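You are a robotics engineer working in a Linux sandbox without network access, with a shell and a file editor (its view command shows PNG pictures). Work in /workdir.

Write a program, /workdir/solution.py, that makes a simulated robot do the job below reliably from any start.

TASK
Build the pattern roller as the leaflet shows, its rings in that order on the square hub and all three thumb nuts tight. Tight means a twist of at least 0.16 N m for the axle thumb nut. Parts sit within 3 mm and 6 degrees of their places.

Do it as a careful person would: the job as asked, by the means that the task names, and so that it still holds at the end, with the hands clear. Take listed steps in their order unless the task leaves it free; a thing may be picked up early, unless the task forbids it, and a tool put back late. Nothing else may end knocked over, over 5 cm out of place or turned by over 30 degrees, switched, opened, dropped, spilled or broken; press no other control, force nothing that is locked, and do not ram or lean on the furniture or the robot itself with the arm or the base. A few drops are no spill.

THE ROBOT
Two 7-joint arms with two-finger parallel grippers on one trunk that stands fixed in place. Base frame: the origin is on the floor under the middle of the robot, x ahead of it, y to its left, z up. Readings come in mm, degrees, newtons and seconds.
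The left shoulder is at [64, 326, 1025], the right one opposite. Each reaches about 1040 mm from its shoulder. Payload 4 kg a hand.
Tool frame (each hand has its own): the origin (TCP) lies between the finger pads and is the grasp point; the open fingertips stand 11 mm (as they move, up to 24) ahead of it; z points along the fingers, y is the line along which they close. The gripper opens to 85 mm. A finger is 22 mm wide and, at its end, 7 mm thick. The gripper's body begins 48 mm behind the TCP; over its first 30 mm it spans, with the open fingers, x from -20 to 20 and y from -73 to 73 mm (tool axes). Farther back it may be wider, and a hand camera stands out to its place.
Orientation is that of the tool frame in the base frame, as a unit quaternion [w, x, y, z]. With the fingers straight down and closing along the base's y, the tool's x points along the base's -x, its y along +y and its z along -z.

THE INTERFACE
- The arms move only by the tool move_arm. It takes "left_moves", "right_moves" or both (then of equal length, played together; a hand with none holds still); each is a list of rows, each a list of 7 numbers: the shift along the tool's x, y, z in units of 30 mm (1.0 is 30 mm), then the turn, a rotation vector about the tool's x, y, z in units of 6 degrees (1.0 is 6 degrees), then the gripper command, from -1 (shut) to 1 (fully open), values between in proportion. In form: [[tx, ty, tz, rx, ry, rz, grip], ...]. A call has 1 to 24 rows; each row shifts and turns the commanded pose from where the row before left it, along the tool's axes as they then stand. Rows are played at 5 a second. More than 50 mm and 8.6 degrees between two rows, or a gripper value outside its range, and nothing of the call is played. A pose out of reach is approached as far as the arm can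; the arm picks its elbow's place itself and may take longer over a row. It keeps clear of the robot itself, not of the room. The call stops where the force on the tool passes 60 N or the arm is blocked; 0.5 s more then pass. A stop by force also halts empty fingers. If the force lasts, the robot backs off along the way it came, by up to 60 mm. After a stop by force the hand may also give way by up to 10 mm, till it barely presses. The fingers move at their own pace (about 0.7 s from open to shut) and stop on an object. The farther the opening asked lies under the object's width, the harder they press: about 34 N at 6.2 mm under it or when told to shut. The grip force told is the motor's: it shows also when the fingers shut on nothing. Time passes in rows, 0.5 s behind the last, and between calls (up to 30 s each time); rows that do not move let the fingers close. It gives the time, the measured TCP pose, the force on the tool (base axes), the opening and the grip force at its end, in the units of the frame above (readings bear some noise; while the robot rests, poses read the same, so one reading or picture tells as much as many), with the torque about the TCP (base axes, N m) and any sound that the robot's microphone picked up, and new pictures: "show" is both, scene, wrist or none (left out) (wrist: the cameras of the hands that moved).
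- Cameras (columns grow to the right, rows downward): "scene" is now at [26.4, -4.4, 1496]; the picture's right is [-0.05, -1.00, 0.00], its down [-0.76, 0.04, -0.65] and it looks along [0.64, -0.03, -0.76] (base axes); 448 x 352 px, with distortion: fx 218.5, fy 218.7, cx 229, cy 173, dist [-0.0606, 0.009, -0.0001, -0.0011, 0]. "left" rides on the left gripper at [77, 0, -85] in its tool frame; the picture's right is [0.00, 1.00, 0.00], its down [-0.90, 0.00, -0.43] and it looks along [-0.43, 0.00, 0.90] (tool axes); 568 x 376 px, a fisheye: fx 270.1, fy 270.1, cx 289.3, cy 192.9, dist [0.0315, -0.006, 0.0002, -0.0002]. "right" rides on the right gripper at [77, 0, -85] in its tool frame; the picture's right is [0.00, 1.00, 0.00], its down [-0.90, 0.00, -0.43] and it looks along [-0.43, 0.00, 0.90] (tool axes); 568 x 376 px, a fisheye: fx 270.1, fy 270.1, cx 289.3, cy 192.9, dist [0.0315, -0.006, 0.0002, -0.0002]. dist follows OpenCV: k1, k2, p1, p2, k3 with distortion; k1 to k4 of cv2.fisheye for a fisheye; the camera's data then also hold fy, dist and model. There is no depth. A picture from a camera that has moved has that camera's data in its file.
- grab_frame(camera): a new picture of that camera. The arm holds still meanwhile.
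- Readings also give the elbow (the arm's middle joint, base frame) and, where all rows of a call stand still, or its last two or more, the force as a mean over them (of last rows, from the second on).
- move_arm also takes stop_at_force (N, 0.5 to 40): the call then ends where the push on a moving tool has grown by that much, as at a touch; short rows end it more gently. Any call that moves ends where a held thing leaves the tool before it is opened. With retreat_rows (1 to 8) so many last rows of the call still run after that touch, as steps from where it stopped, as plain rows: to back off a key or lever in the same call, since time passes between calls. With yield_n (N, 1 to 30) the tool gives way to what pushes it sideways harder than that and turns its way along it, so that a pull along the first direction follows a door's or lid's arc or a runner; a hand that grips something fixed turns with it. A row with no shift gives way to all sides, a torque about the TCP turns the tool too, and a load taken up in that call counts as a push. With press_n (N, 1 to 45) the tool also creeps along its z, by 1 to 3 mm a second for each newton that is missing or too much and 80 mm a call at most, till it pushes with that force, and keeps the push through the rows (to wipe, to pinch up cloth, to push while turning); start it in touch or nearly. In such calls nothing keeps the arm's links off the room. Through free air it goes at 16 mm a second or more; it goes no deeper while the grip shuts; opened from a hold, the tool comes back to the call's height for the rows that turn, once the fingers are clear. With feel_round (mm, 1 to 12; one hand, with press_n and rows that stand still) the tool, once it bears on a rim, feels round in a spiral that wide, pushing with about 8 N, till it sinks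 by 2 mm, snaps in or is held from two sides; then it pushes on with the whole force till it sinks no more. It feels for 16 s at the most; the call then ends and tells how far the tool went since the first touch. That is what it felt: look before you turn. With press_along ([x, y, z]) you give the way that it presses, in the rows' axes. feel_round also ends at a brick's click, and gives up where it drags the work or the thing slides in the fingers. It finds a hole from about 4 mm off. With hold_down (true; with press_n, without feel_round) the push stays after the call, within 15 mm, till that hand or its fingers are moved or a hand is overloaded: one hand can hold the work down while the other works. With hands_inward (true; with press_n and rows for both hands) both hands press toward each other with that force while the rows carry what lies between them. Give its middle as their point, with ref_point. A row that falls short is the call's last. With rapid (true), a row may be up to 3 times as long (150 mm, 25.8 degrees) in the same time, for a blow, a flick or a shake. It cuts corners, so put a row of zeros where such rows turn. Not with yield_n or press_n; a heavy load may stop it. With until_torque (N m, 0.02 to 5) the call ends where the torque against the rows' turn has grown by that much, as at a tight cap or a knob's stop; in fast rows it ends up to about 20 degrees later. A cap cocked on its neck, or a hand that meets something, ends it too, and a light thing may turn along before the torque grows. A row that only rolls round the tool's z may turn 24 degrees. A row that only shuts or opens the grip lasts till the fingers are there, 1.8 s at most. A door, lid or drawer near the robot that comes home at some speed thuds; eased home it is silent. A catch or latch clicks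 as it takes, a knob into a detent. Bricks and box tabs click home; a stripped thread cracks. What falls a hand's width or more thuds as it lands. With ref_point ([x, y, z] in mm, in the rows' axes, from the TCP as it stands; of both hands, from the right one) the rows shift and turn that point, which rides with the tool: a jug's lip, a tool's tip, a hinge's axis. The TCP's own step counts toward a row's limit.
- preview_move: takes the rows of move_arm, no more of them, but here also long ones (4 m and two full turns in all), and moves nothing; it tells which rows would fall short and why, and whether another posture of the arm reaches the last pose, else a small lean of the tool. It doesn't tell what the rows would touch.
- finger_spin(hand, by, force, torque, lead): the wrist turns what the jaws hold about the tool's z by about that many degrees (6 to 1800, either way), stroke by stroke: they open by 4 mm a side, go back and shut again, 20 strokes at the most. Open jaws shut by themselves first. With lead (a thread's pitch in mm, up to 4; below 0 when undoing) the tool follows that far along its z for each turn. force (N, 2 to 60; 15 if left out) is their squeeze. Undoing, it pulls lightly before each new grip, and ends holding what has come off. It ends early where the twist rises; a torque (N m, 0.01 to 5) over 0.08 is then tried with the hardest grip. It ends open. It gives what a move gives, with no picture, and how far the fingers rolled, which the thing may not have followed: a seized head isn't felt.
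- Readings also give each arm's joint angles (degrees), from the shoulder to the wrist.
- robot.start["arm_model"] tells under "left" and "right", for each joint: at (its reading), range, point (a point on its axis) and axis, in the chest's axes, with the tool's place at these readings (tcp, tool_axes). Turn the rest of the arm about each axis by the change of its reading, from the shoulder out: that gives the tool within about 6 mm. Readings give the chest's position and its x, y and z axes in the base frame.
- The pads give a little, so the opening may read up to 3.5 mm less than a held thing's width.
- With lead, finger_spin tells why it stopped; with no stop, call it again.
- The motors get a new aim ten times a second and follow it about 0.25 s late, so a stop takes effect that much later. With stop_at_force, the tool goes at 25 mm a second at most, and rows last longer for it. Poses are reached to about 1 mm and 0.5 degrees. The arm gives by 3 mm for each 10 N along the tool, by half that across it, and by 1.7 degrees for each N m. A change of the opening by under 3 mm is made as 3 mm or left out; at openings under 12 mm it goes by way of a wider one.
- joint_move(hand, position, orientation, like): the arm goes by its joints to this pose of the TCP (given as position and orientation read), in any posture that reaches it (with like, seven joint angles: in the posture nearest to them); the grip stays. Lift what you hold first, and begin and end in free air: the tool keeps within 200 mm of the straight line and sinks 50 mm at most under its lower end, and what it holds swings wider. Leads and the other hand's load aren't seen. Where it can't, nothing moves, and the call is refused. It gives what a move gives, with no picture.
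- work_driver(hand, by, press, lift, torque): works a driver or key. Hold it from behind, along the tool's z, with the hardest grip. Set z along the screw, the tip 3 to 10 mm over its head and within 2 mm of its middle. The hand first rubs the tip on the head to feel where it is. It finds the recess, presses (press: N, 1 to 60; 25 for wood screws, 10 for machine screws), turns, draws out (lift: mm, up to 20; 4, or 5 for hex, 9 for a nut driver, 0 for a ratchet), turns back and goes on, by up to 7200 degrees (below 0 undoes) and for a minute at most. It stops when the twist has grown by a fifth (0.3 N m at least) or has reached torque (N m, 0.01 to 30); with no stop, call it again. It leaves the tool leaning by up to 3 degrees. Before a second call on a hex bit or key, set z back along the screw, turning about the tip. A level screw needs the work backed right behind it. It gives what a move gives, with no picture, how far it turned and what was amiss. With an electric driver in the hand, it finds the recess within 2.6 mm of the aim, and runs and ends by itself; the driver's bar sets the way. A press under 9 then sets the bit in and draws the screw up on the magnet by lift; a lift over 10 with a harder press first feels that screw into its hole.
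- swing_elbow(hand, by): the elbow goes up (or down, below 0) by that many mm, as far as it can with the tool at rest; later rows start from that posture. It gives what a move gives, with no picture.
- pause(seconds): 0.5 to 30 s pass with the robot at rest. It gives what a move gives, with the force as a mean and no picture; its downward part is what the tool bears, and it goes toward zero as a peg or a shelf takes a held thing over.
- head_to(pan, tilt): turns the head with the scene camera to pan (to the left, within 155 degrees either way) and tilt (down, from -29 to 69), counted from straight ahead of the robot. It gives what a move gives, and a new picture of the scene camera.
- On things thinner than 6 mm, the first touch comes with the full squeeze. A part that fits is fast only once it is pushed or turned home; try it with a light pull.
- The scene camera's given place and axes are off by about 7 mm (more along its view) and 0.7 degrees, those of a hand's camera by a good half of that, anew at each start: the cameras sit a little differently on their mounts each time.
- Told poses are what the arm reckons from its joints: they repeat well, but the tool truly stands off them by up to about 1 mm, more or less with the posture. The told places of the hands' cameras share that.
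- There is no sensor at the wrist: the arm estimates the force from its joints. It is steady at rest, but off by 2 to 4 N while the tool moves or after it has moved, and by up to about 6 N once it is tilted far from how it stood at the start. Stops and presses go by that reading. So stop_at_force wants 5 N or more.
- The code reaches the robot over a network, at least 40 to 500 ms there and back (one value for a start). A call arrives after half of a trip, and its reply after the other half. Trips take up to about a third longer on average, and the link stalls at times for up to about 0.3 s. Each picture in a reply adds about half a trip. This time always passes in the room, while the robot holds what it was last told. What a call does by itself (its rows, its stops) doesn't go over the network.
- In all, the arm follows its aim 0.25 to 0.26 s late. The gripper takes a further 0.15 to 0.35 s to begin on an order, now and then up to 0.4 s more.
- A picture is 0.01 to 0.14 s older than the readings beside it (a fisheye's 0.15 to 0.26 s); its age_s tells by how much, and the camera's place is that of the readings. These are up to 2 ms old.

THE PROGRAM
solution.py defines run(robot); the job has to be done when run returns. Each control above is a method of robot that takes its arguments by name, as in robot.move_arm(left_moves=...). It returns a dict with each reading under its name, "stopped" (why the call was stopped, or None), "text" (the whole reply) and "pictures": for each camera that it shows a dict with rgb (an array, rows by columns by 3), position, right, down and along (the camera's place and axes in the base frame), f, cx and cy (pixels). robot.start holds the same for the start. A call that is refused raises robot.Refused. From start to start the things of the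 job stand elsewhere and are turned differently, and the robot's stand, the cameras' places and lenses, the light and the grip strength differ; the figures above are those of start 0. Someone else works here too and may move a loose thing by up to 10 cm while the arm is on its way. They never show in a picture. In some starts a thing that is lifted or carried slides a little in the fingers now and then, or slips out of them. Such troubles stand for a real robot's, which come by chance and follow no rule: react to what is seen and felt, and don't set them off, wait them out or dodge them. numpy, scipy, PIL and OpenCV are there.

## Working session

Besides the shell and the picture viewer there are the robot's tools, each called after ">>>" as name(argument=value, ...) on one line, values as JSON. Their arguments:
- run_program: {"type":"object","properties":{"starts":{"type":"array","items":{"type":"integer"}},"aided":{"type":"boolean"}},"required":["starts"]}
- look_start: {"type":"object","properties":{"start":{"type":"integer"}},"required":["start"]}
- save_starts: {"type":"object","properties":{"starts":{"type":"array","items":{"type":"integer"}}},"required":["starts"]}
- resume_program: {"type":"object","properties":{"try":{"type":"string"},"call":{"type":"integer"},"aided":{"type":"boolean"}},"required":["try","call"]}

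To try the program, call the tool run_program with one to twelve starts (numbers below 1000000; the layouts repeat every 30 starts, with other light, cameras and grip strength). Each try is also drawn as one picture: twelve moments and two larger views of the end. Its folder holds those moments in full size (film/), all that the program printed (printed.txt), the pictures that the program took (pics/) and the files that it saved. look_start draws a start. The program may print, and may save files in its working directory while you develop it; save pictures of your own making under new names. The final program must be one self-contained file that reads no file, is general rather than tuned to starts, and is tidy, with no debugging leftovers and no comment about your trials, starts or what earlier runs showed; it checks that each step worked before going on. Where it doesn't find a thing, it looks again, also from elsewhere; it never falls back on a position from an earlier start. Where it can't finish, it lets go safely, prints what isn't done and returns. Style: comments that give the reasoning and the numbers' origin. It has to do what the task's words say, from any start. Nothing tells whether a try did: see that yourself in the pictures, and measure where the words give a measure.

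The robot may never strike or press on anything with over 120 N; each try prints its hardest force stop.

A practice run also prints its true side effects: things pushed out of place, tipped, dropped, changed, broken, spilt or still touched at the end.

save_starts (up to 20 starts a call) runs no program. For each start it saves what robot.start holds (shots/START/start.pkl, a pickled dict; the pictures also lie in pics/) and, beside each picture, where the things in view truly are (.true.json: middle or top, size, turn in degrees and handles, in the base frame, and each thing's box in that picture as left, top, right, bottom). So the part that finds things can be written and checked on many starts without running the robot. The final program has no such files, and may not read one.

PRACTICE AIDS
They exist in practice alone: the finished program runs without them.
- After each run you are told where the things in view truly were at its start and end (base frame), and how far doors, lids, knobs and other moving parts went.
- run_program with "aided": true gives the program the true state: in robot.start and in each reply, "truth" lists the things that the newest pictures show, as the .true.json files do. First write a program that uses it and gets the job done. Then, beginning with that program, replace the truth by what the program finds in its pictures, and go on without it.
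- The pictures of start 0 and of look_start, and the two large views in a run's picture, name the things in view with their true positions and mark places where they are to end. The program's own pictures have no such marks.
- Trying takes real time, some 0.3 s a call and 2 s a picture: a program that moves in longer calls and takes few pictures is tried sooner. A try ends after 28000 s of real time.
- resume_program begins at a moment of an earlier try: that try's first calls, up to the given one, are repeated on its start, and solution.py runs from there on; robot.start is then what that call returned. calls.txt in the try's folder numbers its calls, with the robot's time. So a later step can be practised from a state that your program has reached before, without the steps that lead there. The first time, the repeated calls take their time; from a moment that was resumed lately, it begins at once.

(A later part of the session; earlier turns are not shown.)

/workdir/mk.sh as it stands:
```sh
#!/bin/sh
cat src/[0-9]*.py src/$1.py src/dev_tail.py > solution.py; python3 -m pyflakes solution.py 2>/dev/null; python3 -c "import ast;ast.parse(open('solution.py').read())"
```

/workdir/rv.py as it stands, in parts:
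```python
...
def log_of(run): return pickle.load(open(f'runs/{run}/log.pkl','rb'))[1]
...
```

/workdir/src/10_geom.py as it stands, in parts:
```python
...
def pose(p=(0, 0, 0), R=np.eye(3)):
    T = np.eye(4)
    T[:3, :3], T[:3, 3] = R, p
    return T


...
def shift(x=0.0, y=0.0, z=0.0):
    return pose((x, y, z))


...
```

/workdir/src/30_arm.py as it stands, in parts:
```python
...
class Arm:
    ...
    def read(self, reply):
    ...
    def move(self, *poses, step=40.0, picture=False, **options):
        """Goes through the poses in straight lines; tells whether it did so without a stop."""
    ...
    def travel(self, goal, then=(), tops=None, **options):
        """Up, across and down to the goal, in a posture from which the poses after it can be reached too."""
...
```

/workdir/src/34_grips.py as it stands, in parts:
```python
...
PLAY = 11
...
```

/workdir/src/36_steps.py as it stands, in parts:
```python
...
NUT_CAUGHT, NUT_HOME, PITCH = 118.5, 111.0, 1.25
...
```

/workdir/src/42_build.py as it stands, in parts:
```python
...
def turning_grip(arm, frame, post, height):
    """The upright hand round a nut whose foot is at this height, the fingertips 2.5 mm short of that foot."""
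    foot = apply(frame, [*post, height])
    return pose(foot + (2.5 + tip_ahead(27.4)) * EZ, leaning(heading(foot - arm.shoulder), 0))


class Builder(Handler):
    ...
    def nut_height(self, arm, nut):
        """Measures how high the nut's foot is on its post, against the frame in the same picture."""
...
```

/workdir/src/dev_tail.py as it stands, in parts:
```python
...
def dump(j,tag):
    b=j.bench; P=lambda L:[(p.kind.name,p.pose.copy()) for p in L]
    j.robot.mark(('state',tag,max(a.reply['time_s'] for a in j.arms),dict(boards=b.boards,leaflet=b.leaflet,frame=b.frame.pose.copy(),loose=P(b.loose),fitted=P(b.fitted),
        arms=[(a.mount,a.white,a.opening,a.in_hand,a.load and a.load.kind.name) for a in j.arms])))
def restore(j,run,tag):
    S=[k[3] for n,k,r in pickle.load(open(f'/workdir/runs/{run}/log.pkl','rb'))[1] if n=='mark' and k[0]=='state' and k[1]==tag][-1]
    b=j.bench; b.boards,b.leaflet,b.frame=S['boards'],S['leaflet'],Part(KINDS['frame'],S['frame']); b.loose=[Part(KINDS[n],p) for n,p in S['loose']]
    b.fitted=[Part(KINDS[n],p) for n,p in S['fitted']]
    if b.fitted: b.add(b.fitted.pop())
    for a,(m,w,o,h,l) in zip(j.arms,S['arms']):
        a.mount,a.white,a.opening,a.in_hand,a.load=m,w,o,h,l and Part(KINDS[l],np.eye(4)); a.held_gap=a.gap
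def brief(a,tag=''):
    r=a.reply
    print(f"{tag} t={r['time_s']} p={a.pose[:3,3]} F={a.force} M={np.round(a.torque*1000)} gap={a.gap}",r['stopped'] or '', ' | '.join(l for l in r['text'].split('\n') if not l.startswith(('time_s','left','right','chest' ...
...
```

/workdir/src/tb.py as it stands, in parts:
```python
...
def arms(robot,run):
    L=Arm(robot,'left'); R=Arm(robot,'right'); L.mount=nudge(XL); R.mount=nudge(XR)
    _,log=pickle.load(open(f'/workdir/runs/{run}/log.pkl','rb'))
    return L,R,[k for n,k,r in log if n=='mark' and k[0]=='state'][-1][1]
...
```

```bash
cd /workdir && cat src/34_grips.py src/36_steps.py src/40_job.py
```

```text
# ---------------------------------------------------------------- choosing a grip

# The fingers come down on a part, and let go of it, this much wider than it is.
PLAY = 11


@lru_cache(None)
def hand_faces(gap):
    """All faces of the hand in one table. Only the pads are known to the millimetre: the rest is grown."""
    solids = hand_solids(gap)
    grown = [0, 0] + [1] * 8 + [3] * (len(solids) - 10)
    return (np.vstack([s.normals for s in solids]).T, np.concatenate([s.offsets + g for s, g in zip(solids, grown)]),
            np.cumsum([0] + [len(s.normals) for s in solids[:-1]]), np.vstack([s.corners for s in solids]),
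            np.concatenate([[g] * len(s.corners) for s, g in zip(solids, grown)]))


def clearance(tool, width, points, boards=()):
    """How near the hand, open or round a thing of this width, comes to the points; 0 if it meets the ground."""
    local = apply(inv(tool), points)
    local = local[(np.abs(local - [20, 0, -160]) < [95, 88, 195]).all(1)]
    nearest = 10.0
    for gap in (round(width) + 3, round(width) + PLAY):
        normals, offsets, firsts, corners, grown = hand_faces(gap)
        corners = apply(tool, corners)
        if boards and (corners[:, 2] - 2 * grown - ground(boards, corners, 1.5)).min() < 0.8:
            return 0.0
        nearest = np.maximum.reduceat(local @ normals - offsets, firsts, axis=1).min(initial=nearest)
    return nearest


ALL_ROUND, SQUARELY = range(0, 360, 15), range(0, 360, 90)
# Below 0 the camera is on the hand's low side. From both ends of a part, these go all the way round.
LEANS = (-75, -60, -45, -30, -15, 0, 12, 24, 35, 45, 55, 64, 72, 90)


def upward(tools):
    """The direction in the plane of the pads that is nearest to straight up."""
    closing = tools[..., :3, 1]
    up = EZ - closing[..., 2:] * closing
    return up / (np.linalg.norm(up, axis=-1, keepdims=True) + 1e-9)


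class Hold:
    """Where a part may be held: faces this far apart that run from z0 to z1 along the z of place.

    Without azimuths it is round. below is how far the fingertips may reach past z0. lean is the best
    angle between fingers and bore: at 35 degrees the camera looks along it and the posts pass in front of the palm.
    """

    def __init__(self, name, width, z0, z1, azimuths=None, lean=35, place=np.eye(4), below=-2):
        self.name, self.width, self.z0, self.z1 = name, width, z0, z1
        self.azimuths, self.lean, self.place, self.below = azimuths, lean, place, below

    @cached_property
    def tools(self):
        """Tool poses in the hold's frame that keep the hand off the rest of the part."""
        found, length, skin = [], self.z1 - self.z0, apply(inv(self.place), SHAPES[self.name].skin)
        for lean in LEANS:
            # The axis enters the pad at its tip; the more the hand leans, the nearer to its low corner.
            entry = np.array([-9.5 * np.clip(lean / 24, -1, 1), 0, tip_ahead(self.width) - max(0, abs(lean) - 45) / 4])
            for height in np.linspace(-self.below, 0.55 * length, 1 if length < 15 else 4):
                tool = shift(z=self.z0 + height) @ pose(R=leaning(0, lean)) @ shift(*-entry)
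                for end in (np.eye(4), shift(z=self.z0 + self.z1) @ spin(180, EX)):
                    for azimuth in self.azimuths or [0]:
                        turned = end @ spin(azimuth) @ tool
                        if clearance(turned, self.width, skin) > 0.8:
                            found += [turned] if self.azimuths else [spin(a) @ turned for a in ALL_ROUND]
        return np.array(found)

    def grips(self, part):
        """Tool poses in the part's frame. Round holds are turned so that some of them close exactly level."""
        twist = 0 if self.azimuths else heading((part.pose @ self.place)[2, :3])
        return self.place @ spin(twist) @ self.tools

    def backed_off(self, part, grips, boards):
        """The grips, each drawn up between the pads as far as it takes to keep the hand 1.2 mm off the ground."""
        tools, lift = part.pose @ grips, 0.0
        for gap in (round(self.width) + 3, round(self.width) + PLAY):
            corners, grown = hand_faces(gap)[3:]
            corners = corners @ tools[:, :3, :3].swapaxes(1, 2) + tools[:, None, :3, 3]
            lift = np.maximum(lift, (ground(boards, corners, 2.0) + 1.2 + 2 * grown - corners[..., 2]).max(1))
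        up = upward(tools)
        tools[:, :3, 3] += up * (lift / np.maximum(up[:, 2], 0.1))[:, None]
        return inv(part.pose) @ tools

    def costs(self, grips, fitting):
        """Low for grips with much of the faces well within the pads, and with a good lean if the part is to be fitted."""
        line = apply(self.place, np.outer(np.arange(self.z0 + 0.5, self.z1), EZ))
        x, _, z = np.moveaxis((line - grips[:, None, :3, 3]) @ grips[:, :3, :3], -1, 0)
        back = tip_ahead(self.width) - z
        # A round part is touched along one line only; flat faces reach to both sides of it.
        depth = np.minimum(11 - np.abs(x), np.minimum(back, 37.5 - back)) + (5 if self.azimuths else 0)
        contact = np.clip(depth / 3, 0, 1).sum(1)
        lean = np.degrees(np.arctan(-grips[:, 2, 0] / (grips[:, 2, 2] + 1e-9)))
        awkward = ((lean - self.lean) / 30) ** 2 + 8 * grips[:, 2, 1] ** 2
        cost = 2 * np.maximum(0, 1 - contact / min(14, len(line) - 3)) + awkward * (1 if fitting else 0.1)
        return np.where(contact > 2.5, cost, np.inf)


HOLDS = (
    # The frame's weight hangs to one side of its square post: the pads bear that only if they close that way.
    Hold("frame", 11.6, 60, 100, (90, 270), 25),
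    Hold("sleeve", 26, 0, 35), Hold("bush", 17.8, 8, 21), Hold("bush", 28, 0, 8), Hold("hub", 20, 40, 100, SQUARELY),
    Hold("leaf", 57, 0, 24), Hold("flower", 57, 0, 28), Hold("spacer", 44, 0, 8), Hold("foam", 55, 36, 80),
    Hold("handle", 26, 0, 30, (0, 180)), Hold("handle", 29, 55, 90, lean=12, place=ALONG_HANDLE),
    Hold("plate", 28, 0, 6, (0, 180), 0, shift(22), below=5), Hold("nut", 27.4, 0, 14, lean=24))


class Plan:
    """Which arm takes a part, how, and in which of the allowed poses it leaves it."""

    def __init__(self, arm, hold, ideal, goal, cost):
        self.arm, self.hold, self.ideal, self.goal, self.cost = arm, hold, ideal, goal, cost

    def tool(self, part, boards):
        """Where the hand must be to grip the part as it is now known to lie."""
        return part.pose @ self.hold.backed_off(part, self.ideal[None], boards)[0]


def best_plan(bench, arms, part, goals, fitting):
    """The easiest grip that has room both where the part lies and at one of the goals (pose, cost); or None."""
    places, extra = (np.array(column) for column in zip(*goals))
    points, known, best = bench.obstacles(part), {}, Plan(None, None, None, None, 14.0)

    def crowding(tool, width):
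        key = (width, *np.round(tool[:3, 1:].ravel() * np.tile([50, 50, 2], 3)))
        if key not in known:
            room = clearance(tool, width, points, bench.boards)
            known[key] = np.inf if room < 0.8 else 2 * (max(0.0, 8 - room) / 7) ** 2
        return known[key]

    for arm, hold in ((arm, hold) for hold in HOLDS if hold.name == part.kind.name for arm in arms):
        ideal = hold.grips(part)
        ideal = ideal[np.isfinite(arm.strain(part.pose @ ideal)) & (np.abs((part.pose @ ideal)[:, 2, 1]) < 0.75)]
        grips = hold.backed_off(part, ideal, bench.boards)
        taking, leaving = part.pose @ grips, places[:, None] @ grips
        again = sum(3.0 * (np.abs(taking - tool)[:, :3] < [0.4, 0.4, 0.4, 15]).all((1, 2))
                    for tool in bench.failed_grips)
        totals = hold.costs(grips, fitting) + again + arm.strain(taking) + arm.strain(leaving) + extra[:, None]
        # A hand that closes askew, at either end, comes near the ground and has to be slid off sideways.
        totals += 5 * (taking[:, 2, 1] ** 2 + leaving[..., 2, 1] ** 2)
        for goal, k in zip(*np.unravel_index(np.argsort(totals, axis=None), totals.shape)):
            if totals[goal, k] >= best.cost:
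                break
            cost = totals[goal, k] + crowding(taking[k], hold.width)
            if cost < best.cost:
                cost += crowding(leaving[goal, k], hold.width)
            if cost < best.cost:
                best = Plan(arm, hold, ideal[k], places[goal], cost)
    return best if best.arm else None


# ---------------------------------------------------------------- the leaflet's steps

THREAD_TOP = 127.0
# A nut that is set on its thread catches there, six turns of 1.25 mm above the plate.
NUT_CAUGHT, NUT_HOME, PITCH = 118.5, 111.0, 1.25


class Step:
    """One part on one post. seat is the height of its lower face on the frame when it is home.

    gates are the heights at which that face has to find its way over something: the thread's tip,
    the shoulder below it, the hub's top, a bush's neck or a neighbour. push (N) is what it may take on the
    way: the force reading wanders by 4 N, and the foam rubs on the bushes' necks.
    """

    def __init__(self, name, post, seat, gates, upside_down=False, push=7):
        self.kind, self.post, self.seat, self.upside_down = KINDS[name], post, seat, upside_down
        self.gates, self.push = (THREAD_TOP, *gates), push

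    def __str__(self):
        return f"{self.kind.name} on the {('tie post', 'ring axle', 'foam axle')[POSTS.index(self.post)]} at {self.seat} mm"

    def seats(self):
        """All poses on the frame that count as home. Square parts keep square with the frame."""
        kind = self.kind
        over = shift(z=kind.height) @ spin(180, EX)
        ends = [np.eye(4), over] if kind.flips else [over] if self.upside_down else [np.eye(4)]
        yaws = {"handle": [180], "plate": [0]}.get(kind.name, SQUARELY if kind.fold else ALL_ROUND)
        return [shift(*self.post, self.seat) @ spin(yaw) @ end for yaw in yaws for end in ends]


STEPS = (
    Step("sleeve", TIE, 5, [102]), Step("bush", FOAM_AXLE, 5, [104]), Step("hub", RING_AXLE, 5, [104]),
    Step("leaf", RING_AXLE, 9, [105]), Step("spacer", RING_AXLE, 33, [105]), Step("flower", RING_AXLE, 41, [105]),
    Step("spacer", RING_AXLE, 69, [105]), Step("leaf", RING_AXLE, 77, [105]),
    Step("foam", FOAM_AXLE, 13, [101, 26], push=14), Step("bush", FOAM_AXLE, 84, [104, 97], upside_down=True, push=10),
    Step("handle", TIE, 40, [102]), Step("sleeve", TIE, 70, [102]), Step("plate", TIE, 105, []),
    *[Step("nut", post, NUT_CAUGHT, []) for post in (FOAM_AXLE, RING_AXLE, TIE)])


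# ---------------------------------------------------------------- handling the parts

def ahead_of(tool):
    """The level direction toward which the hand's camera side faces."""
    return unit(np.cross(EZ, tool[:3, 1]))


def distance_between(a, b, kind):
    """How far two poses of a part are apart: at its middle (mm) and in their turn (degrees)."""
    turned = norm(turn_vector(a[:3, :3].T @ b[:3, :3])) if kind.fold else angle_between(a[:3, 2], b[:3, 2])
    return norm(apply(a, kind.shape.middle) - apply(b, kind.shape.middle)), turned


class Handler:
    """Looks for parts, takes them up and sets them down."""

    def __init__(self, robot):
        self.robot, self.bench = robot, Bench()
        self.arms = [Arm(robot, "left"), Arm(robot, "right")]

    def note(self, *words):
        print(f"{max(arm.reply['time_s'] for arm in self.arms):.0f}", *words)

    def use(self, arm):
        """Sends the other arm home before this one moves."""
        for other in self.arms:
            if other is not arm and norm(other.pose[:2, 3] - other.home[:2, 3]) > 40:
                other.park()

    def survey(self, arm, raised=0.0):
        self.use(arm)
        arm.opening, views = 85.0, []
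        arm.park()
        for (x, y, z), azimuth, lean in SURVEY:
            arm.move(camera_at((x, y * arm.side, z + raised), azimuth * arm.side, lean), picture=True)
            views.append(arm.view())
        return views

    def first_look(self):
        """Calibrates both hand cameras on the table's stains, and finds all that stands on it."""
        bench, views = self.bench, []
        for arm in self.arms:
            arm.jump(arm.home)
        for arm in self.arms:
            own = self.survey(arm)
            arm.white = table_tint(own)
            for view in own:
                view.white = arm.white
            arm.mount = calibrate(own)
            views += own
        bench.boards = find_boards(views)
        bench.leaflet = find_leaflet(views, bench.boards)
        self.take_stock(views)

    def recover(self, step, raised):
        """Empties the hands and looks over the whole table again. What is still held goes back where it came from."""
        for arm in self.arms:
            arm.move(arm.pose)
            if arm.load and arm.holds():
                self.set_down(arm, arm.load.pose, measure=False)
            elif arm.load or arm.squeeze > 1:
                arm.load = None
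                arm.open_to(max(arm.held_gap, arm.gap) + PLAY)
            arm.rise()
        self.take_stock([view for arm in self.arms for view in self.survey(arm, raised)], step)

    def take_stock(self, views, step=None):
        """Finds the frame and the loose parts anew; those that still lie where they did need no search.

        The part of the step under way may also have fallen onto its post, to its seat or to one of its gates.
        """
        bench, cells = self.bench, table_cells(self.bench.boards)
        places = [bench.frame.pose] if bench.frame else []
        frame = [judged(views, bench.built, place, bench.loose) for place in places]
        if not frame or frame[0].score < DOUBTFUL:
            spots = likely_cells(views, KINDS["frame"], cells)
            frame += [judged(views, bench.built, place, []) for _, place in
                      rough_places(views, bench.built, [0], spots, bench.boards)[:12]]
        frame = max(frame, key=lambda part: part.score, default=None)
        if not frame or frame.score < DOUBTFUL:
            raise Trouble("the frame wasn't found")
        bench.frame = Part(KINDS["frame"], frame.pose)
        before, bench.loose = bench.loose, []
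        for part in before:
            now = judged(views, part.kind, part.pose, bench.parts())
            if now.score > SURE and not any(now.overlaps(other) for other in bench.parts()):
                bench.loose.append(now)
        for kind in KINDS.values():
            missing = kind.count - sum(part.kind is kind for part in bench.parts())
            found = find_kind(views, kind, missing, cells, bench.boards, bench.parts()) if missing else []
            if missing and step and kind is step.kind:
                seats = [shift(z=height - step.seat) @ step.seats()[0] for height in (step.seat, *step.gates)]
                found += [judged(views, kind, frame.pose @ seat, bench.parts(), spread=(1, 1, 3, 2, 2, 10))
                          for seat in seats]
            for part in sorted(found, key=lambda part: -part.score):
                if missing and part.score > DOUBTFUL and not any(part.overlaps(other) for other in bench.loose):
                    bench.loose.append(part)
                    missing -= 1
        for part in bench.loose:
            part.pose = at_rest(part, bench.boards)
        self.note("stock", f"{frame.score:.2f}", *[f"{p.kind.name[:3]}{p.score * 100:.0f}" for p in bench.loose])

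    def check(self, part, views):
        """Fits a part that rests to close pictures; tells whether it is about where it was thought to be."""
        others = [other for other in self.bench.parts() if other is not part]
        now = judged(views, part.kind, part.pose, others, spread=(4, 4, 1.5, 4, 4, 6))
        now.score = min(now.score, score_of(views[-1:], part.kind, now.pose, covers_of(others, now.middle)))
        moved, turned = distance_between(now.pose, part.pose, part.kind)
        self.note(f"  look {part.kind.name} s{now.score:.2f} moved {moved:.1f} {turned:.1f}")
        if now.score < DOUBTFUL:
            raise Trouble(f"the {part.kind.name} is no longer where it was")
        part.pose = at_rest(now, self.bench.boards)
        return moved < 4 and turned < 8

    def take(self, part, goals, fitting):
        """Picks the part up with a grip that suits one of the goals, and gives the plan.

        It looks twice on the way down, because the part may have been moved meanwhile.
        """
        for _ in range(4):
            plan = best_plan(self.bench, self.arms, part, goals, fitting)
            if not plan:
                raise Trouble(f"there is no room to grip the {part.kind.name}")
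            arm, tool = plan.arm, plan.tool(part, self.bench.boards)
            self.note(f" plan {part.kind.name} {arm.name} cost {plan.cost:.1f} at {part.middle.round()} tilt {angle_between(part.pose[:3, 2], EZ):.0f} pick {desc(tool)} put {desc(plan.goal @ plan.ideal)}")
            self.use(arm)
            if np.abs(arm.joints[[4, 6]]).max() > 100:
                arm.park()
            arm.opening = plan.hold.width + PLAY
            above = at_height(tool, arm.level(tool, tool))
            # A hand that leans out hides the part behind its fingers, unless it stands back a little.
            arm.travel(shift(*-45 * (tool[2, 0] > -0.1) * ahead_of(tool)) @ above, then=(above, tool, above), picture=True)
            views = [arm.view()]
            if not self.check(part, views):
                continue
            tool = plan.tool(part, self.bench.boards)
            near = shift(*35 * upward(tool)) @ tool
            arm.go(at_height(near, above[2, 3]), near, step=25, picture=True)
            if self.check(part, views + [arm.view()]):
                self.close_on(part, plan)
                return plan
        raise Trouble(f"the {part.kind.name} doesn't keep still")

    def close_on(self, part, plan):
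        arm, tool = plan.arm, plan.tool(part, self.bench.boards)
        arm.move(*[shift(*z * upward(tool)) @ tool for z in (25, 5, 2.5, 0)], stop_at_force=8)
        short = norm(arm.pose[:3, 3] - tool[:3, 3])
        # The foam is soft: it is squeezed by 15 mm, with a few newtons, and springs back.
        soft = part.kind.name == "foam"
        if short < 3:
            arm.open_to(plan.hold.width - 15 if soft else 0)
        self.note(f"  grip short {short:.1f} gap {arm.gap} {arm.squeeze}N F{arm.force} {arm.reply['stopped'] or ''}")
        # The pads give, so the opening reads up to 3.5 mm under the width.
        if short >= 3 or not (arm.squeeze > 1.5 if soft else -5 < arm.gap - plan.hold.width < 2):
            self.bench.failed_grips.append(tool)
            arm.open_to(plan.hold.width + PLAY)
            raise Trouble(f"the fingers didn't get round the {part.kind.name}")
        # Closing has centred the part between the pads; along them it is where it was.
        arm.load, arm.held_gap = part, arm.opening if soft else arm.gap
        arm.in_hand = shift(*(inv(arm.pose) @ tool)[:3, 3] * [1, 0, 1]) @ inv(tool) @ part.pose
        if part is not self.bench.frame:
            self.bench.loose.remove(part)
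        arm.go(shift(z=18) @ arm.pose, step=9)

    def measure_in_hand(self, arm, view):
        """Fits the held part's pose. Between the pads it can only slide, and turn about their normal or its own axis."""
        kind, place = arm.load.kind, arm.pose @ arm.in_hand
        arm.check_load()
        closing = arm.pose[:3, 1]
        across = unit(np.cross(closing, place[:3, 2]))
        pads = arm.pose[:3, 3] + arm.pose[:3, 2] * 10
        axes = pose(pads, np.c_[across, closing, np.cross(across, closing)])
        spread = (2, 0.4, 2, 0.4, 3, 3 if kind.name in ("leaf", "flower", "spacer") else 0.4)
        best = Part(kind, place, -1)
        for slid, tipped in ((0, 0), (5, 0), (0, 10), (0, -10), (5, 10), (5, -10), (10, 0), (15, 0), (0, 20), (0, -20)):
            start = shift(z=-slid) @ about(pads, turn(tipped * closing)) @ place
            fitted = fit_pose([view], kind.shape, start, spread, (), (8, 6, 4, 3, 2, 2), axes)
            best = max(best, Part(kind, fitted, agreement([view], kind, fitted)[0]), key=lambda part: part.score)
            if best.score > 0.6:
                break
        change = inv(axes) @ best.pose @ inv(place) @ axes
        self.note(f"  hand s{best.score:.2f} {change[:3, 3]} {turn_vector(change[:3, :3])}")
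        if best.score < 0.4:
            raise Trouble(f"the {kind.name} sits askew in the fingers")
        arm.in_hand = inv(arm.pose) @ best.pose

    def let_go(self, arm):
        """Opens the fingers a little and lifts the hand straight off; gives the part at the pose where it was left."""
        part, arm.load = arm.load, None
        part.pose = arm.pose @ arm.in_hand
        arm.open_to((55 if part.kind.name == "foam" else arm.gap) + PLAY)
        arm.go(shift(*20 * upward(arm.pose)) @ arm.pose, step=10)
        return part

    def set_down(self, arm, goal, measure=True):
        tool = goal @ inv(arm.in_hand)
        arm.travel(shift(z=25) @ tool, then=(tool,), tops=self.bench.tops(arm.load), picture=measure)
        if measure:
            self.measure_in_hand(arm, arm.view())
        tool = goal @ inv(arm.in_hand)
        arm.move(*[shift(z=z) @ tool for z in (20, 6, 4, 2, 0.5, -1)], stop_at_force=7)
        self.note(f"  down {arm.pose[:3, 3] - tool[:3, 3]} F{arm.force} {arm.reply['stopped'] or ''}")
        part = self.let_go(arm)
        part.pose = at_rest(part, self.bench.boards)
        if part is not self.bench.frame:
            self.bench.loose.append(part)

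    def spare_places(self, part, like):
        """Goals within easy reach where a part can wait for a new grip, on its way to a pose like this one.

        It is stood up if that can be done. Else it is laid on its side so that it can be stood up from there.
        """
        kind, goals = part.kind, []
        ends = [np.eye(3), turn(180 * EX)][:1 + kind.flips]
        attitudes = [like[:3, :3] @ end for end in ends]
        if kind.fold != 1:
            twist = heading(part.pose[2, :3])
            roll = turn(-(90 * round(twist / 90) if kind.name == "hub" else twist) * EZ)
            attitudes += [turn(-tilt * EY) @ roll for tilt in kind.tilts if 80 < tilt < 120]
        turns = [turn(yaw * EZ) @ R for R in attitudes for yaw in ALL_ROUND]
        grid = range(520, 760, 15), range(-420, 421, 15)
        for R, (places, costs) in zip(turns, self.bench.resting_places(part, turns, *grid, kind.shape.corners, 60)):
            middles = places[:, :3] @ np.r_[kind.shape.middle, 1]
            costs += (np.hypot(middles[:, 0] - 590, middles[:, 1] - 190 * np.sign(part.middle[1])) / 200) ** 2
            if abs(R[2, 2]) < 0.9:
                # To stand it up, the hand comes with its camera toward the part's top and leans back.
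                tools, strains = places.copy(), []
                for end in ends:
                    tools[:, :3, :3], tools[:, :3, 3] = leaning(heading(R @ end @ like[2, :3]), -30), middles
                    strains += [arm.strain(tools) for arm in self.arms]
                costs += 2 + np.min(strains, 0)
            elif kind.fold == 1:
                costs += (angle_between(R[:, 0], like[:3, 0]) / 60) ** 2
            goals += [(places[k], costs[k]) for k in np.argsort(costs)[:7:3] if np.isfinite(costs[k])]
        return goals

    def fetch(self, parts, goals, fitting):
        """Takes the handiest of these parts, by way of setting it down elsewhere if that is much easier."""
        def cost(part, places, fitting):
            plan = best_plan(self.bench, self.arms, part, places, fitting) if places else None
            return plan.cost if plan else 99 + part.middle[0] / 1000

        part = min(parts, key=lambda part: cost(part, goals, fitting))
        for _ in range(3):
            direct = cost(part, goals, fitting)
            places = self.spare_places(part, goals[0][0]) if direct > 4 else []
            if cost(part, places, False) + 4 > direct:
                break
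            plan = self.take(part, places, False)
            self.set_down(plan.arm, plan.goal)
        return self.take(part, goals, fitting)
```

```bash
cd /workdir && cat src/42_build.py; cat tro.sh mp.py rv.py lib.py pl.py
```

```text
# ---------------------------------------------------------------- building

# With its axles this far to the left of straight ahead, the frame turns its handle toward the right arm.
FRAME_HEADING = 60
# On the frame: the hand that steadies it lies low along the handle, 40 mm clear of the one that turns the nuts.
STEADYING = shift(-90, 0, 55) @ pose(R=leaning(0, 64)) @ shift(z=-6)
# Where to try next (mm) when a part has landed on a rim instead of going over it: two rings of six and twelve.
TRIES = 5
PECKS = np.vstack([[0, 0], circle(0.9, sides=6), circle(1.8, sides=12)])


def turning_grip(arm, frame, post, height):
    """The upright hand round a nut whose foot is at this height, the fingertips 2.5 mm short of that foot."""
    foot = apply(frame, [*post, height])
    return pose(foot + (2.5 + tip_ahead(27.4)) * EZ, leaning(heading(foot - arm.shoulder), 0))


class Builder(Handler):
    def finishing_strain(self, frame):
        """How awkward it is to tighten the nuts with the frame at this pose."""
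        left, right = self.arms
        return right.strain(frame @ STEADYING) + max(left.strain(turning_grip(left, frame, post, NUT_HOME))
                                                     for post in POSTS)

    def frame_places(self):
        """Goals for the frame between the boards: within both arms' reach, and well in from the table's edge."""
        bench = self.bench
        middle = (bench.boards[0][1, 3] + bench.boards[1][1, 3]) / 2
        outline = np.vstack([SHAPES["frame"].corners, apply(spin(180), SHAPES["handle"].corners)])
        places, costs = next(bench.resting_places(bench.frame, [turn(FRAME_HEADING * EZ)], range(560, 720, 10),
                                                  middle + np.arange(-100, 101, 10), outline, 90))
        x, y = places[:, :2, 3].T
        costs += (np.maximum(0, bench.edge + 150 - x) / 70) ** 2 + (np.maximum(0, y - 20) / 60) ** 2
        costs += [self.finishing_strain(place) for place in places]
        if not np.isfinite(costs).any():
            raise Trouble("there is no free place for the frame")
        return [(places[k], costs[k] - costs.min()) for k in np.argsort(costs)[:5]]

    def place_frame(self):
        plan = self.fetch([self.bench.frame], self.frame_places(), False)
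        self.set_down(plan.arm, plan.goal)

    def measure_frame(self, view, covers=()):
        bench = self.bench
        covers = [*covers, *covers_of(bench.loose, bench.frame.middle)]
        place = fit_pose([view], bench.built.shape, bench.frame.pose, (4, 4, 0.7, 0, 0, 4), covers, (9, 6, 4, 3, 2, 2))
        score = score_of([view], bench.built, place, covers)
        self.note(f"  frame s{score:.2f} {place[:3, 3] - bench.frame.pose[:3, 3]} {heading(place[:3, 0]):.1f}")
        if score < 0.4:
            raise Trouble("the frame is no longer where it was")
        bench.frame.pose = place

    def sight(self, arm, step, seat):
        """Looks at the held part and the frame in one picture, so that the camera's errors drop out of the aim.

        The part waits right over its post, where the camera looks through its bore and a slip does least harm.
        """
        tool = self.bench.frame.pose @ seat @ inv(arm.in_hand)
        above = shift(z=THREAD_TOP + 12 - step.seat) @ tool
        arm.travel(above, then=(tool, above), tops=self.bench.tops(None), picture=True)
        view = arm.view()
        self.measure_in_hand(arm, view)
        self.measure_frame(view, [(step.kind.shape, arm.pose @ arm.in_hand)])

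    def confirm(self, arm, step, seat):
        """Looks at the part on its post from above and aside, where a wrong height shows as a shift."""
        bench = self.bench
        above = at_height(arm.pose, max(arm.pose[2, 3], arm.level(arm.pose, arm.pose)))
        arm.move(above, shift(*-65 * ahead_of(above)) @ above, picture=True)
        view = arm.view()
        self.measure_frame(view, [(step.kind.shape, bench.frame.pose @ seat)])
        place, covers = bench.frame.pose @ seat, covers_of(bench.parts(), bench.frame.middle)
        fitted = fit_pose([view], step.kind.shape, place, (0.5, 0.5, 5, 0, 0, 3 * bool(step.kind.fold)), covers)
        score, high = agreement([view], step.kind, fitted, covers)[0], fitted[2, 3] - place[2, 3]
        self.note(f"  confirm {score:.2f} dz {high:.1f} yaw {heading((fitted @ inv(place))[:3, 0]):.1f}")
        if score < 0.45 or abs(high) > 5:
            raise Trouble(f"the {step.kind.name} isn't seen at its seat")

    def lower(self, arm, step, seat):
        """Lowers the held part to its seat, pecking round where it lands on a rim; tells whether it got there."""
        def tool(height, offset):
            return shift(*offset, height - step.seat) @ self.bench.frame.pose @ seat @ inv(arm.in_hand)

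        def height():
            return (arm.pose @ arm.in_hand - self.bench.frame.pose @ seat)[2, 3] + step.seat

        # The last stretch before the tip already goes down, so the joints' friction lags as it will from there on.
        arm.go(tool(THREAD_TOP + 6, (0, 0)), step=4)
        centre, peck, stuck = np.zeros(2), 0, np.inf
        while peck < len(PECKS):
            offset = centre + PECKS[peck]
            if peck:
                arm.move(shift(z=4) @ arm.pose, tool(stuck + 4, offset))
            # A stop takes hold a quarter of a second late: rows of 1.5 mm keep the push at a rim under 12 N.
            marks = [z for z in np.arange(height() - 1.5, step.seat - 2.5, -1.5)
                     if min(abs(z - gate) for gate in (*step.gates, step.seat)) < 4.5]
            free = arm.move(*[tool(z, offset) for z in marks + [step.seat - 2.5]], stop_at_force=step.push + 5 * (peck > 6))
            self.note(f"  lower h{height():.1f}/{step.seat} off{offset} F{arm.force} {'' if free else arm.reply['stopped'][:16]}")
            arm.check_load()
            if step.seat + 3 <= height() < stuck - 4:
                # It may only seem high because it has slid in the fingers.
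                self.measure_in_hand(arm, arm.view())
                centre, peck, stuck = offset, 0, height()
            if height() < step.seat + 3:
                return True
            peck += 1
        return False

    def fit(self, step):
        bench = self.bench
        parts = [part for part in bench.loose if part.kind is step.kind]
        if not parts:
            raise Trouble(f"the {step.kind.name} wasn't found")
        goals = [(bench.frame.pose @ seat, 0.0) for seat in step.seats()]
        for part in parts:
            for seat, (place, _) in zip(step.seats(), goals):
                away, turned = distance_between(part.pose, place, step.kind)
                if away < 3.5 and turned < 10:
                    bench.loose.remove(part)
                    return bench.add(Part(step.kind, seat))
        # One that hangs on the post is in the way of any other.
        post = apply(bench.frame.pose, [*step.post, 0])
        plan = self.fetch([part for part in parts if norm((part.middle - post)[:2]) < 8] or parts, goals, True)
        arm, seat = plan.arm, inv(bench.frame.pose) @ plan.goal
        for _ in range(2):
            self.sight(arm, step, seat)
            if self.lower(arm, step, seat):
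                self.let_go(arm)
                self.confirm(arm, step, seat)
                return bench.add(Part(step.kind, seat))
        raise Trouble(f"the {step.kind.name} doesn't go down its post")

    def attempt(self, action, step=None):
        """Does the action; after a trouble it looks again, from two heights in turn, and tries anew."""
        for number in range(TRIES):
            try:
                if number:
                    self.recover(step, 50 * (number % 2 == 0))
                return action()
            except (Trouble, self.robot.Refused) as trouble:
                self.note("TROUBLE", trouble)
                if number == TRIES - 1:
                    raise

    def steady_frame(self):
        """Takes the handle with the right hand: the frame is too light to stay put under a nut's twist."""
        arm, bench = self.arms[1], self.bench
        arm.park()
        self.use(arm)
        arm.opening, tool = 29 + 2 * PLAY, bench.frame.pose @ STEADYING
        above = at_height(tool, arm.level(tool, tool))
        arm.travel(above, then=(tool,), picture=True)
        self.measure_frame(arm.view())
        arm.go(shift(z=35) @ bench.frame.pose @ STEADYING, step=25, picture=True)
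        self.measure_frame(arm.view())
        tool = bench.frame.pose @ STEADYING
        if arm.move(shift(z=5) @ tool, tool, stop_at_force=8):
            arm.open_to(0)
        self.note(f" handle gap {arm.gap} F{arm.force} J{arm.joints}")
        if not 24 < arm.gap < 31:
            raise Trouble("the fingers didn't get round the handle")

    def nut_height(self, arm, nut):
        """Measures how high the nut's foot is on its post, against the frame in the same picture."""
        bench, view = self.bench, arm.view()
        self.measure_frame(view)
        covers = covers_of([bench.frame], bench.frame.middle)
        fits = [fit_pose([view], nut.kind.shape, bench.frame.pose @ shift(*nut.pose[:2, 3], z), (0.3, 0.3, 5, 0, 0, 0), covers)
                for z in (NUT_HOME, NUT_CAUGHT)]
        scores = [agreement([view], nut.kind, fitted, covers)[0] for fitted in fits]
        height = (fits[np.argmax(scores)] - bench.frame.pose)[2, 3]
        self.note(f"  nut s{max(scores):.2f} h{height:.1f}")
        if max(scores) < 0.4:
            raise Trouble("a nut isn't seen on its post")
        return height

    def tighten(self, nut):
        arm, bench, post = self.arms[0], self.bench, nut.pose[:2, 3]
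        arm.opening, tool = 27.4 + PLAY, turning_grip(arm, bench.frame.pose, post, NUT_CAUGHT)
        arm.travel(shift(z=25) @ tool, then=(tool,), picture=True)
        tool = turning_grip(arm, bench.frame.pose, post, self.nut_height(arm, nut))
        tool = turning_grip(arm, bench.frame.pose, post, self.nut_height(arm, nut))
        arm.move(shift(z=16) @ tool, shift(z=5) @ tool, tool, stop_at_force=8)
        for by in (1800, 720, 360):
            arm.read(self.robot.finger_spin(hand=arm.name, by=by, lead=PITCH, torque=0.25))
            arm.opening = arm.gap
            brief(arm, f"spin z{arm.pose[2, 3] - tool[2, 3]:.1f} R F{np.array(arm.reply['right_ft_force'])}")
            self.nut_height(arm, nut)
            if arm.reply["fingers rolled"] < by - 20:
                break
#!/bin/sh
for d in $(ls -d runs/$1_* | sort -t t -k3 -n); do echo "== $d"; awk '/STEP/{s=$3" "$4} /TROUBLE/{print "["s"] " substr($0,1,150)}' $d/notes.txt; done
# mp.py RUN:t RUN:t ... -> pictures nearest to these times
from rv import *
ims=[]
for a in sys.argv[1:]:
    r,t=a.split(':'); r=r.replace('s','_start'); P=pics(r)
    for tt in t.split(','):
        t1,h,p,_=min(P,key=lambda e:abs(e[0]-float(tt)))
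        ims.append(cv2.putText(np.ascontiguousarray(p['rgb'][20:,84:484,::-1]),f'{r[4:]} {t1:.0f} {h}',(4,16),0,.55,(0,0,255),2))
sheet(ims,min(3,len(ims)),'v/s.png')
from lib import *
def log_of(run): return pickle.load(open(f'runs/{run}/log.pkl','rb'))[1]
def pics(run):
    out=[];t=0
    for n,k,r in log_of(run):
        if n=='mark': continue
        t=r.get('time_s',t); out+=[(t,h,p,r) for h,p in r.get('pictures',{}).items()]
    return out
def calls(run,t0,t1):
    for n,k,r in log_of(run):
        if n!='mark' and t0<=r.get('time_s',-1)<=t1:
            h=k.get('hand') or ('left' if 'left_moves' in k else 'right')
            print(r['time_s'],n,h,len(k.get(h+'_moves',[])),np.array(r[h+'_position']),'gap',r[h+'_finger_gap'],r[h+'_grip_force'],'F',np.array(r[h+'_ft_force']),'J',np.round(r[h+'_joint angles']).astype(int),' | '.join(l for l in r['text'].split('\n') if not l.startswith(('time_s','left','right','chest','head')))[:200])
if __name__=='__main__':
    run,t0,t1=sys.argv[1],float(sys.argv[2]),float(sys.argv[3])
    if 'q' not in sys.argv: calls(run,t0,t1)
    ims=[cv2.putText(np.ascontiguousarray(p['rgb'][40:,84:484,::-1]),f'{t:.0f} {h}',(4,16),0,.55,(0,0,255),2) for t,h,p,r in pics(run) if t0<=t<=t1]
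    if ims: sheet(ims,min(3,len(ims)),'v/s.png')
import glob,pickle,sys
for _f in [f[13:-3] for f in sorted(glob.glob('/workdir/src/[0-9]*.py'))]: exec(compile(open(f'/workdir/src/{_f}.py').read(),_f,'exec'))
from dev import load,q2R
def overlay(view,items,scale=4,pad=14,box=None,res=False):
    pts=[edge_points(view,s,r,c) for s,r,c in items]
    allp=np.vstack([p[1] for p in pts]+[np.zeros((0,2))])
    if box is None:
        if len(allp)==0: allp=np.array([[284,188.]])
        x0,y0=np.maximum(allp.min(0)-pad,0).astype(int); x1,y1=(allp.max(0)+pad).astype(int)
    else: x0,y0,x1,y1=box
    im=view.rgb[y0:y1,x0:x1,::-1].astype(np.uint8)
    if scale>20: scale=scale/max(im.shape[:2])
    im=cv2.resize(im,None,fx=scale,fy=scale,interpolation=cv2.INTER_CUBIC)
    for p in allp: cv2.circle(im,tuple(np.round(((p-[x0,y0]+.5)*scale-.5)*16).astype(int)),int(12),(255,255,0),-1,cv2.LINE_AA,4)
    return im
def sheet(ims,cols,out):
    h=max(i.shape[0] for i in ims); w=max(i.shape[1] for i in ims)
    ims=[cv2.copyMakeBorder(i,0,h-i.shape[0],0,w-i.shape[1],0) for i in ims]
    while len(ims)%cols: ims.append(ims[0]*0)
    cv2.imwrite(out,np.vstack([np.hstack(ims[i:i+cols]) for i in range(0,len(ims),cols)]))
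NAME={'patt':'frame','squa':'hub','leaf':'leaf','ring':'spacer','flow':'flower','flan':'bush','foam':'foam','tie ':'sleeve','roll':'handle','top ':'plate','axle':'nut'}
def survey_of(run):
    E=[e for e in load(run) if e['tag']!='start']; out={}
    for h in('left','right'): out[h]=[View(e['pic'],e['r'][h+'_finger_gap'],np.eye(4)) for e in E if e['hand']==h][:7]
    T={}
    for e in E[:14]:
        for t in e.get('truth') or []: T[(t['name'],tuple(t['centre']))]=dict(t,kind=NAME.get(t['name'][:4]))
    return out,list(T.values())
def runs(p): return sorted((d[5:] for d in glob.glob(f'runs/{p}_start*')),key=lambda d:int(d.split('start')[1]))
def calibrated(run):
    V,T=survey_of(run); X,P=pickle.load(open(f'runs/{run}/cal.pkl','rb'))
    for h in V:
        for v,(p,w) in zip(V[h],P[h]): v.remount(inv(v.told)@p); v.white=w
    return V['left']+V['right'],T
def mosaic(views,z=748):
    A=[from_above(v,z) for v in views]; W=[]
    x,y=np.meshgrid(MAP_CORNER[0]+np.arange(MAP_SIZE[0]),MAP_CORNER[1]+np.arange(MAP_SIZE[1]),indexing='ij')
    for v,(rgb,ok) in zip(views,A): W.append(ok/(1e3+(x-v.eye[0])**2+(y-v.eye[1])**2))
    k=np.argmax(W,0); return np.take_along_axis(np.array([a[0] for a in A]),k[None,...,None],0)[0][...,::-1].astype(np.uint8).copy()
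from lib import *
import time
class Rb: pass
def builder_of(r):
    rb=Rb(); rb.start=pickle.load(open(f'runs/{r}/log.pkl','rb'))[0]; j=Builder(rb); b=j.bench
    b.boards,P=pickle.load(open(f'runs/{r}/parts.pkl','rb')); b.leaflet=pickle.load(open(f'runs/{r}/leaf.pkl','rb'))
    b.loose=[Part(KINDS[n],p,s) for n,p,s in P]; b.frame=b.loose.pop(0)
    for p in b.loose: p.pose=at_rest(p,b.boards)
    return j
def desc(T): return f"az{heading(np.cross(EZ,T[:3,1])):.0f}/l{np.degrees(np.arctan2(T[2,0],-T[2,2])):.0f}"+(f"s{np.degrees(np.arcsin(T[2,1])):.0f}" if abs(T[2,1])>.1 else "")
def dry(j,log):
    b=j.bench
    def take(part,goals,f):
        plan=best_plan(b,j.arms,part,goals,f)
        if not plan: raise Trouble(f'no grip {part.kind.name} {part.middle.round()} tilt {angle_between(part.pose[:3,2],EZ):.0f} goals {len(goals)}')
        log.append(f"{part.kind.name[:3]} {plan.arm.name[0]}{plan.cost:.1f}"+(f" {desc(part.pose@plan.ideal)}>{desc(plan.goal@plan.ideal)}" if plan.cost>3 or len(sys.argv)>3 else '')); plan.arm.load=part; plan.arm.in_hand=inv(plan.ideal)
        if part is not b.frame: b.loose.remove(part)
        return plan
    def set_down(arm,goal):
        p=arm.load; arm.load=None; log[-1]+=f"({p.middle[0]:.0f},{p.middle[1]:.0f},t{angle_between(p.pose[:3,2],EZ):.0f})>"; p.pose=goal; log[-1]+=f"({p.middle[0]:.0f},{p.middle[1]:.0f},t{angle_between(p.pose[:3,2],EZ):.0f})"
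        if p is not b.frame: b.loose.append(p)
    j.take,j.set_down=take,set_down
    j.place_frame(); log.append(f'T{b.frame.pose[:2,3].round()} edge {b.edge:.0f} fin {j.finishing_strain(b.frame.pose):.1f}')
    for st in STEPS:
        try:
            pl=j.fetch([p for p in b.loose if p.kind is st.kind],[(b.frame.pose@s,0) for s in st.seats()],True); pl.arm.load=None
        except Trouble as t: log.append(f'!!{t}'); b.loose.remove([p for p in b.loose if p.kind is st.kind][0])
        b.fitted.append(Part(st.kind,st.seats()[0]))
if __name__=='__main__':
    for r in runs('010')[int(sys.argv[1]):int(sys.argv[2])]:
        j=builder_of(r); log=[]; t=time.time(); dry(j,log); print(r[9:],'|'.join(log),f'{time.time()-t:.0f}s',flush=True)
```

```bash
cd /workdir && for s in 14 26 2; do tail -n 12 runs/021_start$s/notes.txt; grep -n finger_spin runs/021_start$s/calls.txt | head; done; python3 - <<'E'
from rv import *
for n,k,r in log_of('021_start14'):
    if n=='finger_spin': print(k); print(r['text']); print([x for x in r if not x.startswith(('left','right'))])
    if n=='mark' and k[1] in (16,'held'): print(k[:3])
E
```

```text
884   frame s0.66 [-0.2 -0.5  0.5] 61.2
884   confirm 0.76 dz 0.6 yaw 0.0
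898   frame s0.72 [0.1 0.  0.2] 61.5
900   frame s0.70 [ 0.5  0.4 -0.4] 61.5
905  handle gap 28.8 F[-1.7  1.8  0.5] J[-26.7  71.4 -44.4 120.9  42.2 -31.   37.3]
909   frame s0.69 [-1.7 -0.5 -0.1] 61.8
909   nut s0.66 h118.9
909   frame s0.68 [-0. -0. -0.] 61.8
909   nut s0.66 h118.9
spin z-3.0 R F[-1.8  3.4  0.5] t=974.4 p=[651.   72.2 882.2] F=[ 1.  -1.   1.8] M=[370. 240. -50.] gap=41.6  fingers rolled: 900.0 | strokes: 6
974   frame s0.59 [ 2.6  0.2 -0. ] 61.4
974   nut s0.74 h115.6
394:394 974.4 s finger_spin
936   frame s0.67 [ 0.1 -0.1 -0.2] 59.9
936   confirm 0.78 dz 0.3 yaw 0.0
944   frame s0.72 [1.2 0.5 2.5] 60.1
946   frame s0.69 [ 0.5 -0.4  0.6] 60.1
949  handle gap 28.8 F[-0.3 -0.4  1. ] J[-40.   86.6 -64.4 119.7  -1.1 -19.   92.7]
952   frame s0.66 [-2.  -0.6 -0.4] 60.7
952   nut s0.67 h118.6
952   frame s0.66 [-0.  -0.  -0.1] 60.7
952   nut s0.67 h118.7
spin z-2.0 R F[ 0.6 -0.5  0.9] t=1018.3 p=[663.1  45.6 883.3] F=[ 1.4 -0.5 -1. ] M=[ 20. 240. 150.] gap=41.6  fingers rolled: 890.0 | strokes: 6
1018   frame s0.64 [ 0.7 -0.   0.1] 60.8
1018   nut s0.68 h116.2
430:430 1018.3 s finger_spin
1073   frame s0.66 [-0.2  0.5 -0.3] 60.0
1073   confirm 0.67 dz 0.0 yaw 0.0
1082   frame s0.75 [0.8 0.8 0.3] 60.0
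1084   frame s0.73 [ 0.4  0.2 -0.2] 60.1
1088  handle gap 28.8 F[ 3.  -1.6 -0.6] J[-35.6  76.8 -52.6 120.6  34.1 -22.8  50.8]
1092   frame s0.66 [-1.6 -0.3  0.3] 60.1
1092   nut s0.68 h118.6
1092   frame s0.66 [ 0.  -0.   0.1] 60.1
1092   nut s0.68 h118.6
spin z-1.7 R F[ 3.  -1.9 -0.6] t=1157.7 p=[660.   38.9 883.5] F=[-0.2 -2.5 -2.3] M=[ 390. -160. -110.] gap=41.6  fingers rolled: 890.0 | strokes: 6
1158   frame s0.62 [ 2.1 -0.6 -0. ] 60.2
1158   nut s0.69 h116.4
446:446 1157.7 s finger_spin
('state', 16, 883.5)
('state', 'held', 904.9)
{'hand': 'left', 'by': 1800, 'lead': 1.25, 'torque': 0.25}
time_s: 974.4
left_position: [651.0, 72.2, 882.2]
left_orientation: [-0.003, 0.202, 0.979, -0.007]
left_ft_force: [1.0, -1.0, 1.8]
left_mean force: [1.19, -0.83, 2.11]
left_ft_torque: [0.37, 0.24, -0.05]
left_finger_gap: 41.6
left_grip_force: 0.2
left_joint angles: [10.2, 59.1, -38.0, 49.2, 31.5, 79.8, 165.1]
left_elbow: [414.9, 273.0, 1244.0]
right_position: [549.2, -55.6, 798.2]
right_orientation: [-0.271, 0.727, 0.436, 0.456]
right_ft_force: [-1.8, 3.4, 0.5]
right_mean force: [-1.76, 3.37, 0.51]
right_ft_torque: [-0.2, -0.09, -0.26]
right_finger_gap: 28.8
right_grip_force: 32.2
right_joint angles: [-26.8, 71.5, -44.6, 120.6, 42.5, -30.7, 37.1]
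right_elbow: [412.0, -516.1, 1162.1]
chest position: [-0.0, 0.1, 1024.8]
chest axes: [[1.0, 0.0, 0.0], [0.0, 1.0, 0.0], [0.0, 0.0, 1.0]]
head pan, tilt: [9.8, 48.5]
fingers rolled: 900.0
strokes: 6
['stopped', 'text', 'time_s', 'chest position', 'chest axes', 'head pan, tilt', 'fingers rolled', 'strokes', 'pictures']
```

```bash
cd /workdir && grep -n " 904.9 \| 949\.\| 1088\." runs/021_start14/calls.txt runs/021_start26/calls.txt runs/021_start2/calls.txt; cat > src/tr.py <<'E'
TAIL=60
def main(robot):
    j=Builder(robot); restore(j,'021_start14','held'); j.arms[1].opening=0
    arm,bench=j.arms[0],j.bench
    for nut in bench.fitted[-3:]:
        post=nut.pose[:2,3]
        arm.opening, tool = 27.4 + PLAY, turning_grip(arm, bench.frame.pose, post, NUT_CAUGHT)
        arm.travel(shift(z=25) @ tool, then=(tool,), picture=True)
        h=j.nut_height(arm, nut)
        tool = turning_grip(arm, bench.frame.pose, post, h)
        arm.move(shift(z=16) @ tool, shift(z=5) @ tool, tool, stop_at_force=8)
        brief(arm,'down')
        early=0
        for k in range(6):
            arm.read(robot.finger_spin(hand=arm.name, by=1800, lead=PITCH, torque=0.25))
            arm.opening = arm.gap
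            brief(arm, f"spin z{arm.pose[2, 3] - tool[2, 3]:.1f} R F{np.array(arm.reply['right_ft_force'])} J{arm.joints[6]}")
            try: j.nut_height(arm, nut)
            except Trouble as t: print(t)
            early+=arm.reply["fingers rolled"] < 800
            if early==(2 if nut is bench.fitted[-3] else 1): break
        arm.move(shift(z=25)@arm.pose); dump(j,('nut',id(nut)))
    dump(j,'tight')
E
./mk.sh tr
```

```text
runs/021_start14/calls.txt:390:390 904.9 s move_arm
runs/021_start26/calls.txt:426:426 949.1 s move_arm
runs/021_start26/calls.txt:427:427 949.2 s preview_move
runs/021_start2/calls.txt:442:442 1088.5 s move_arm
runs/021_start2/calls.txt:443:443 1088.8 s preview_move
```

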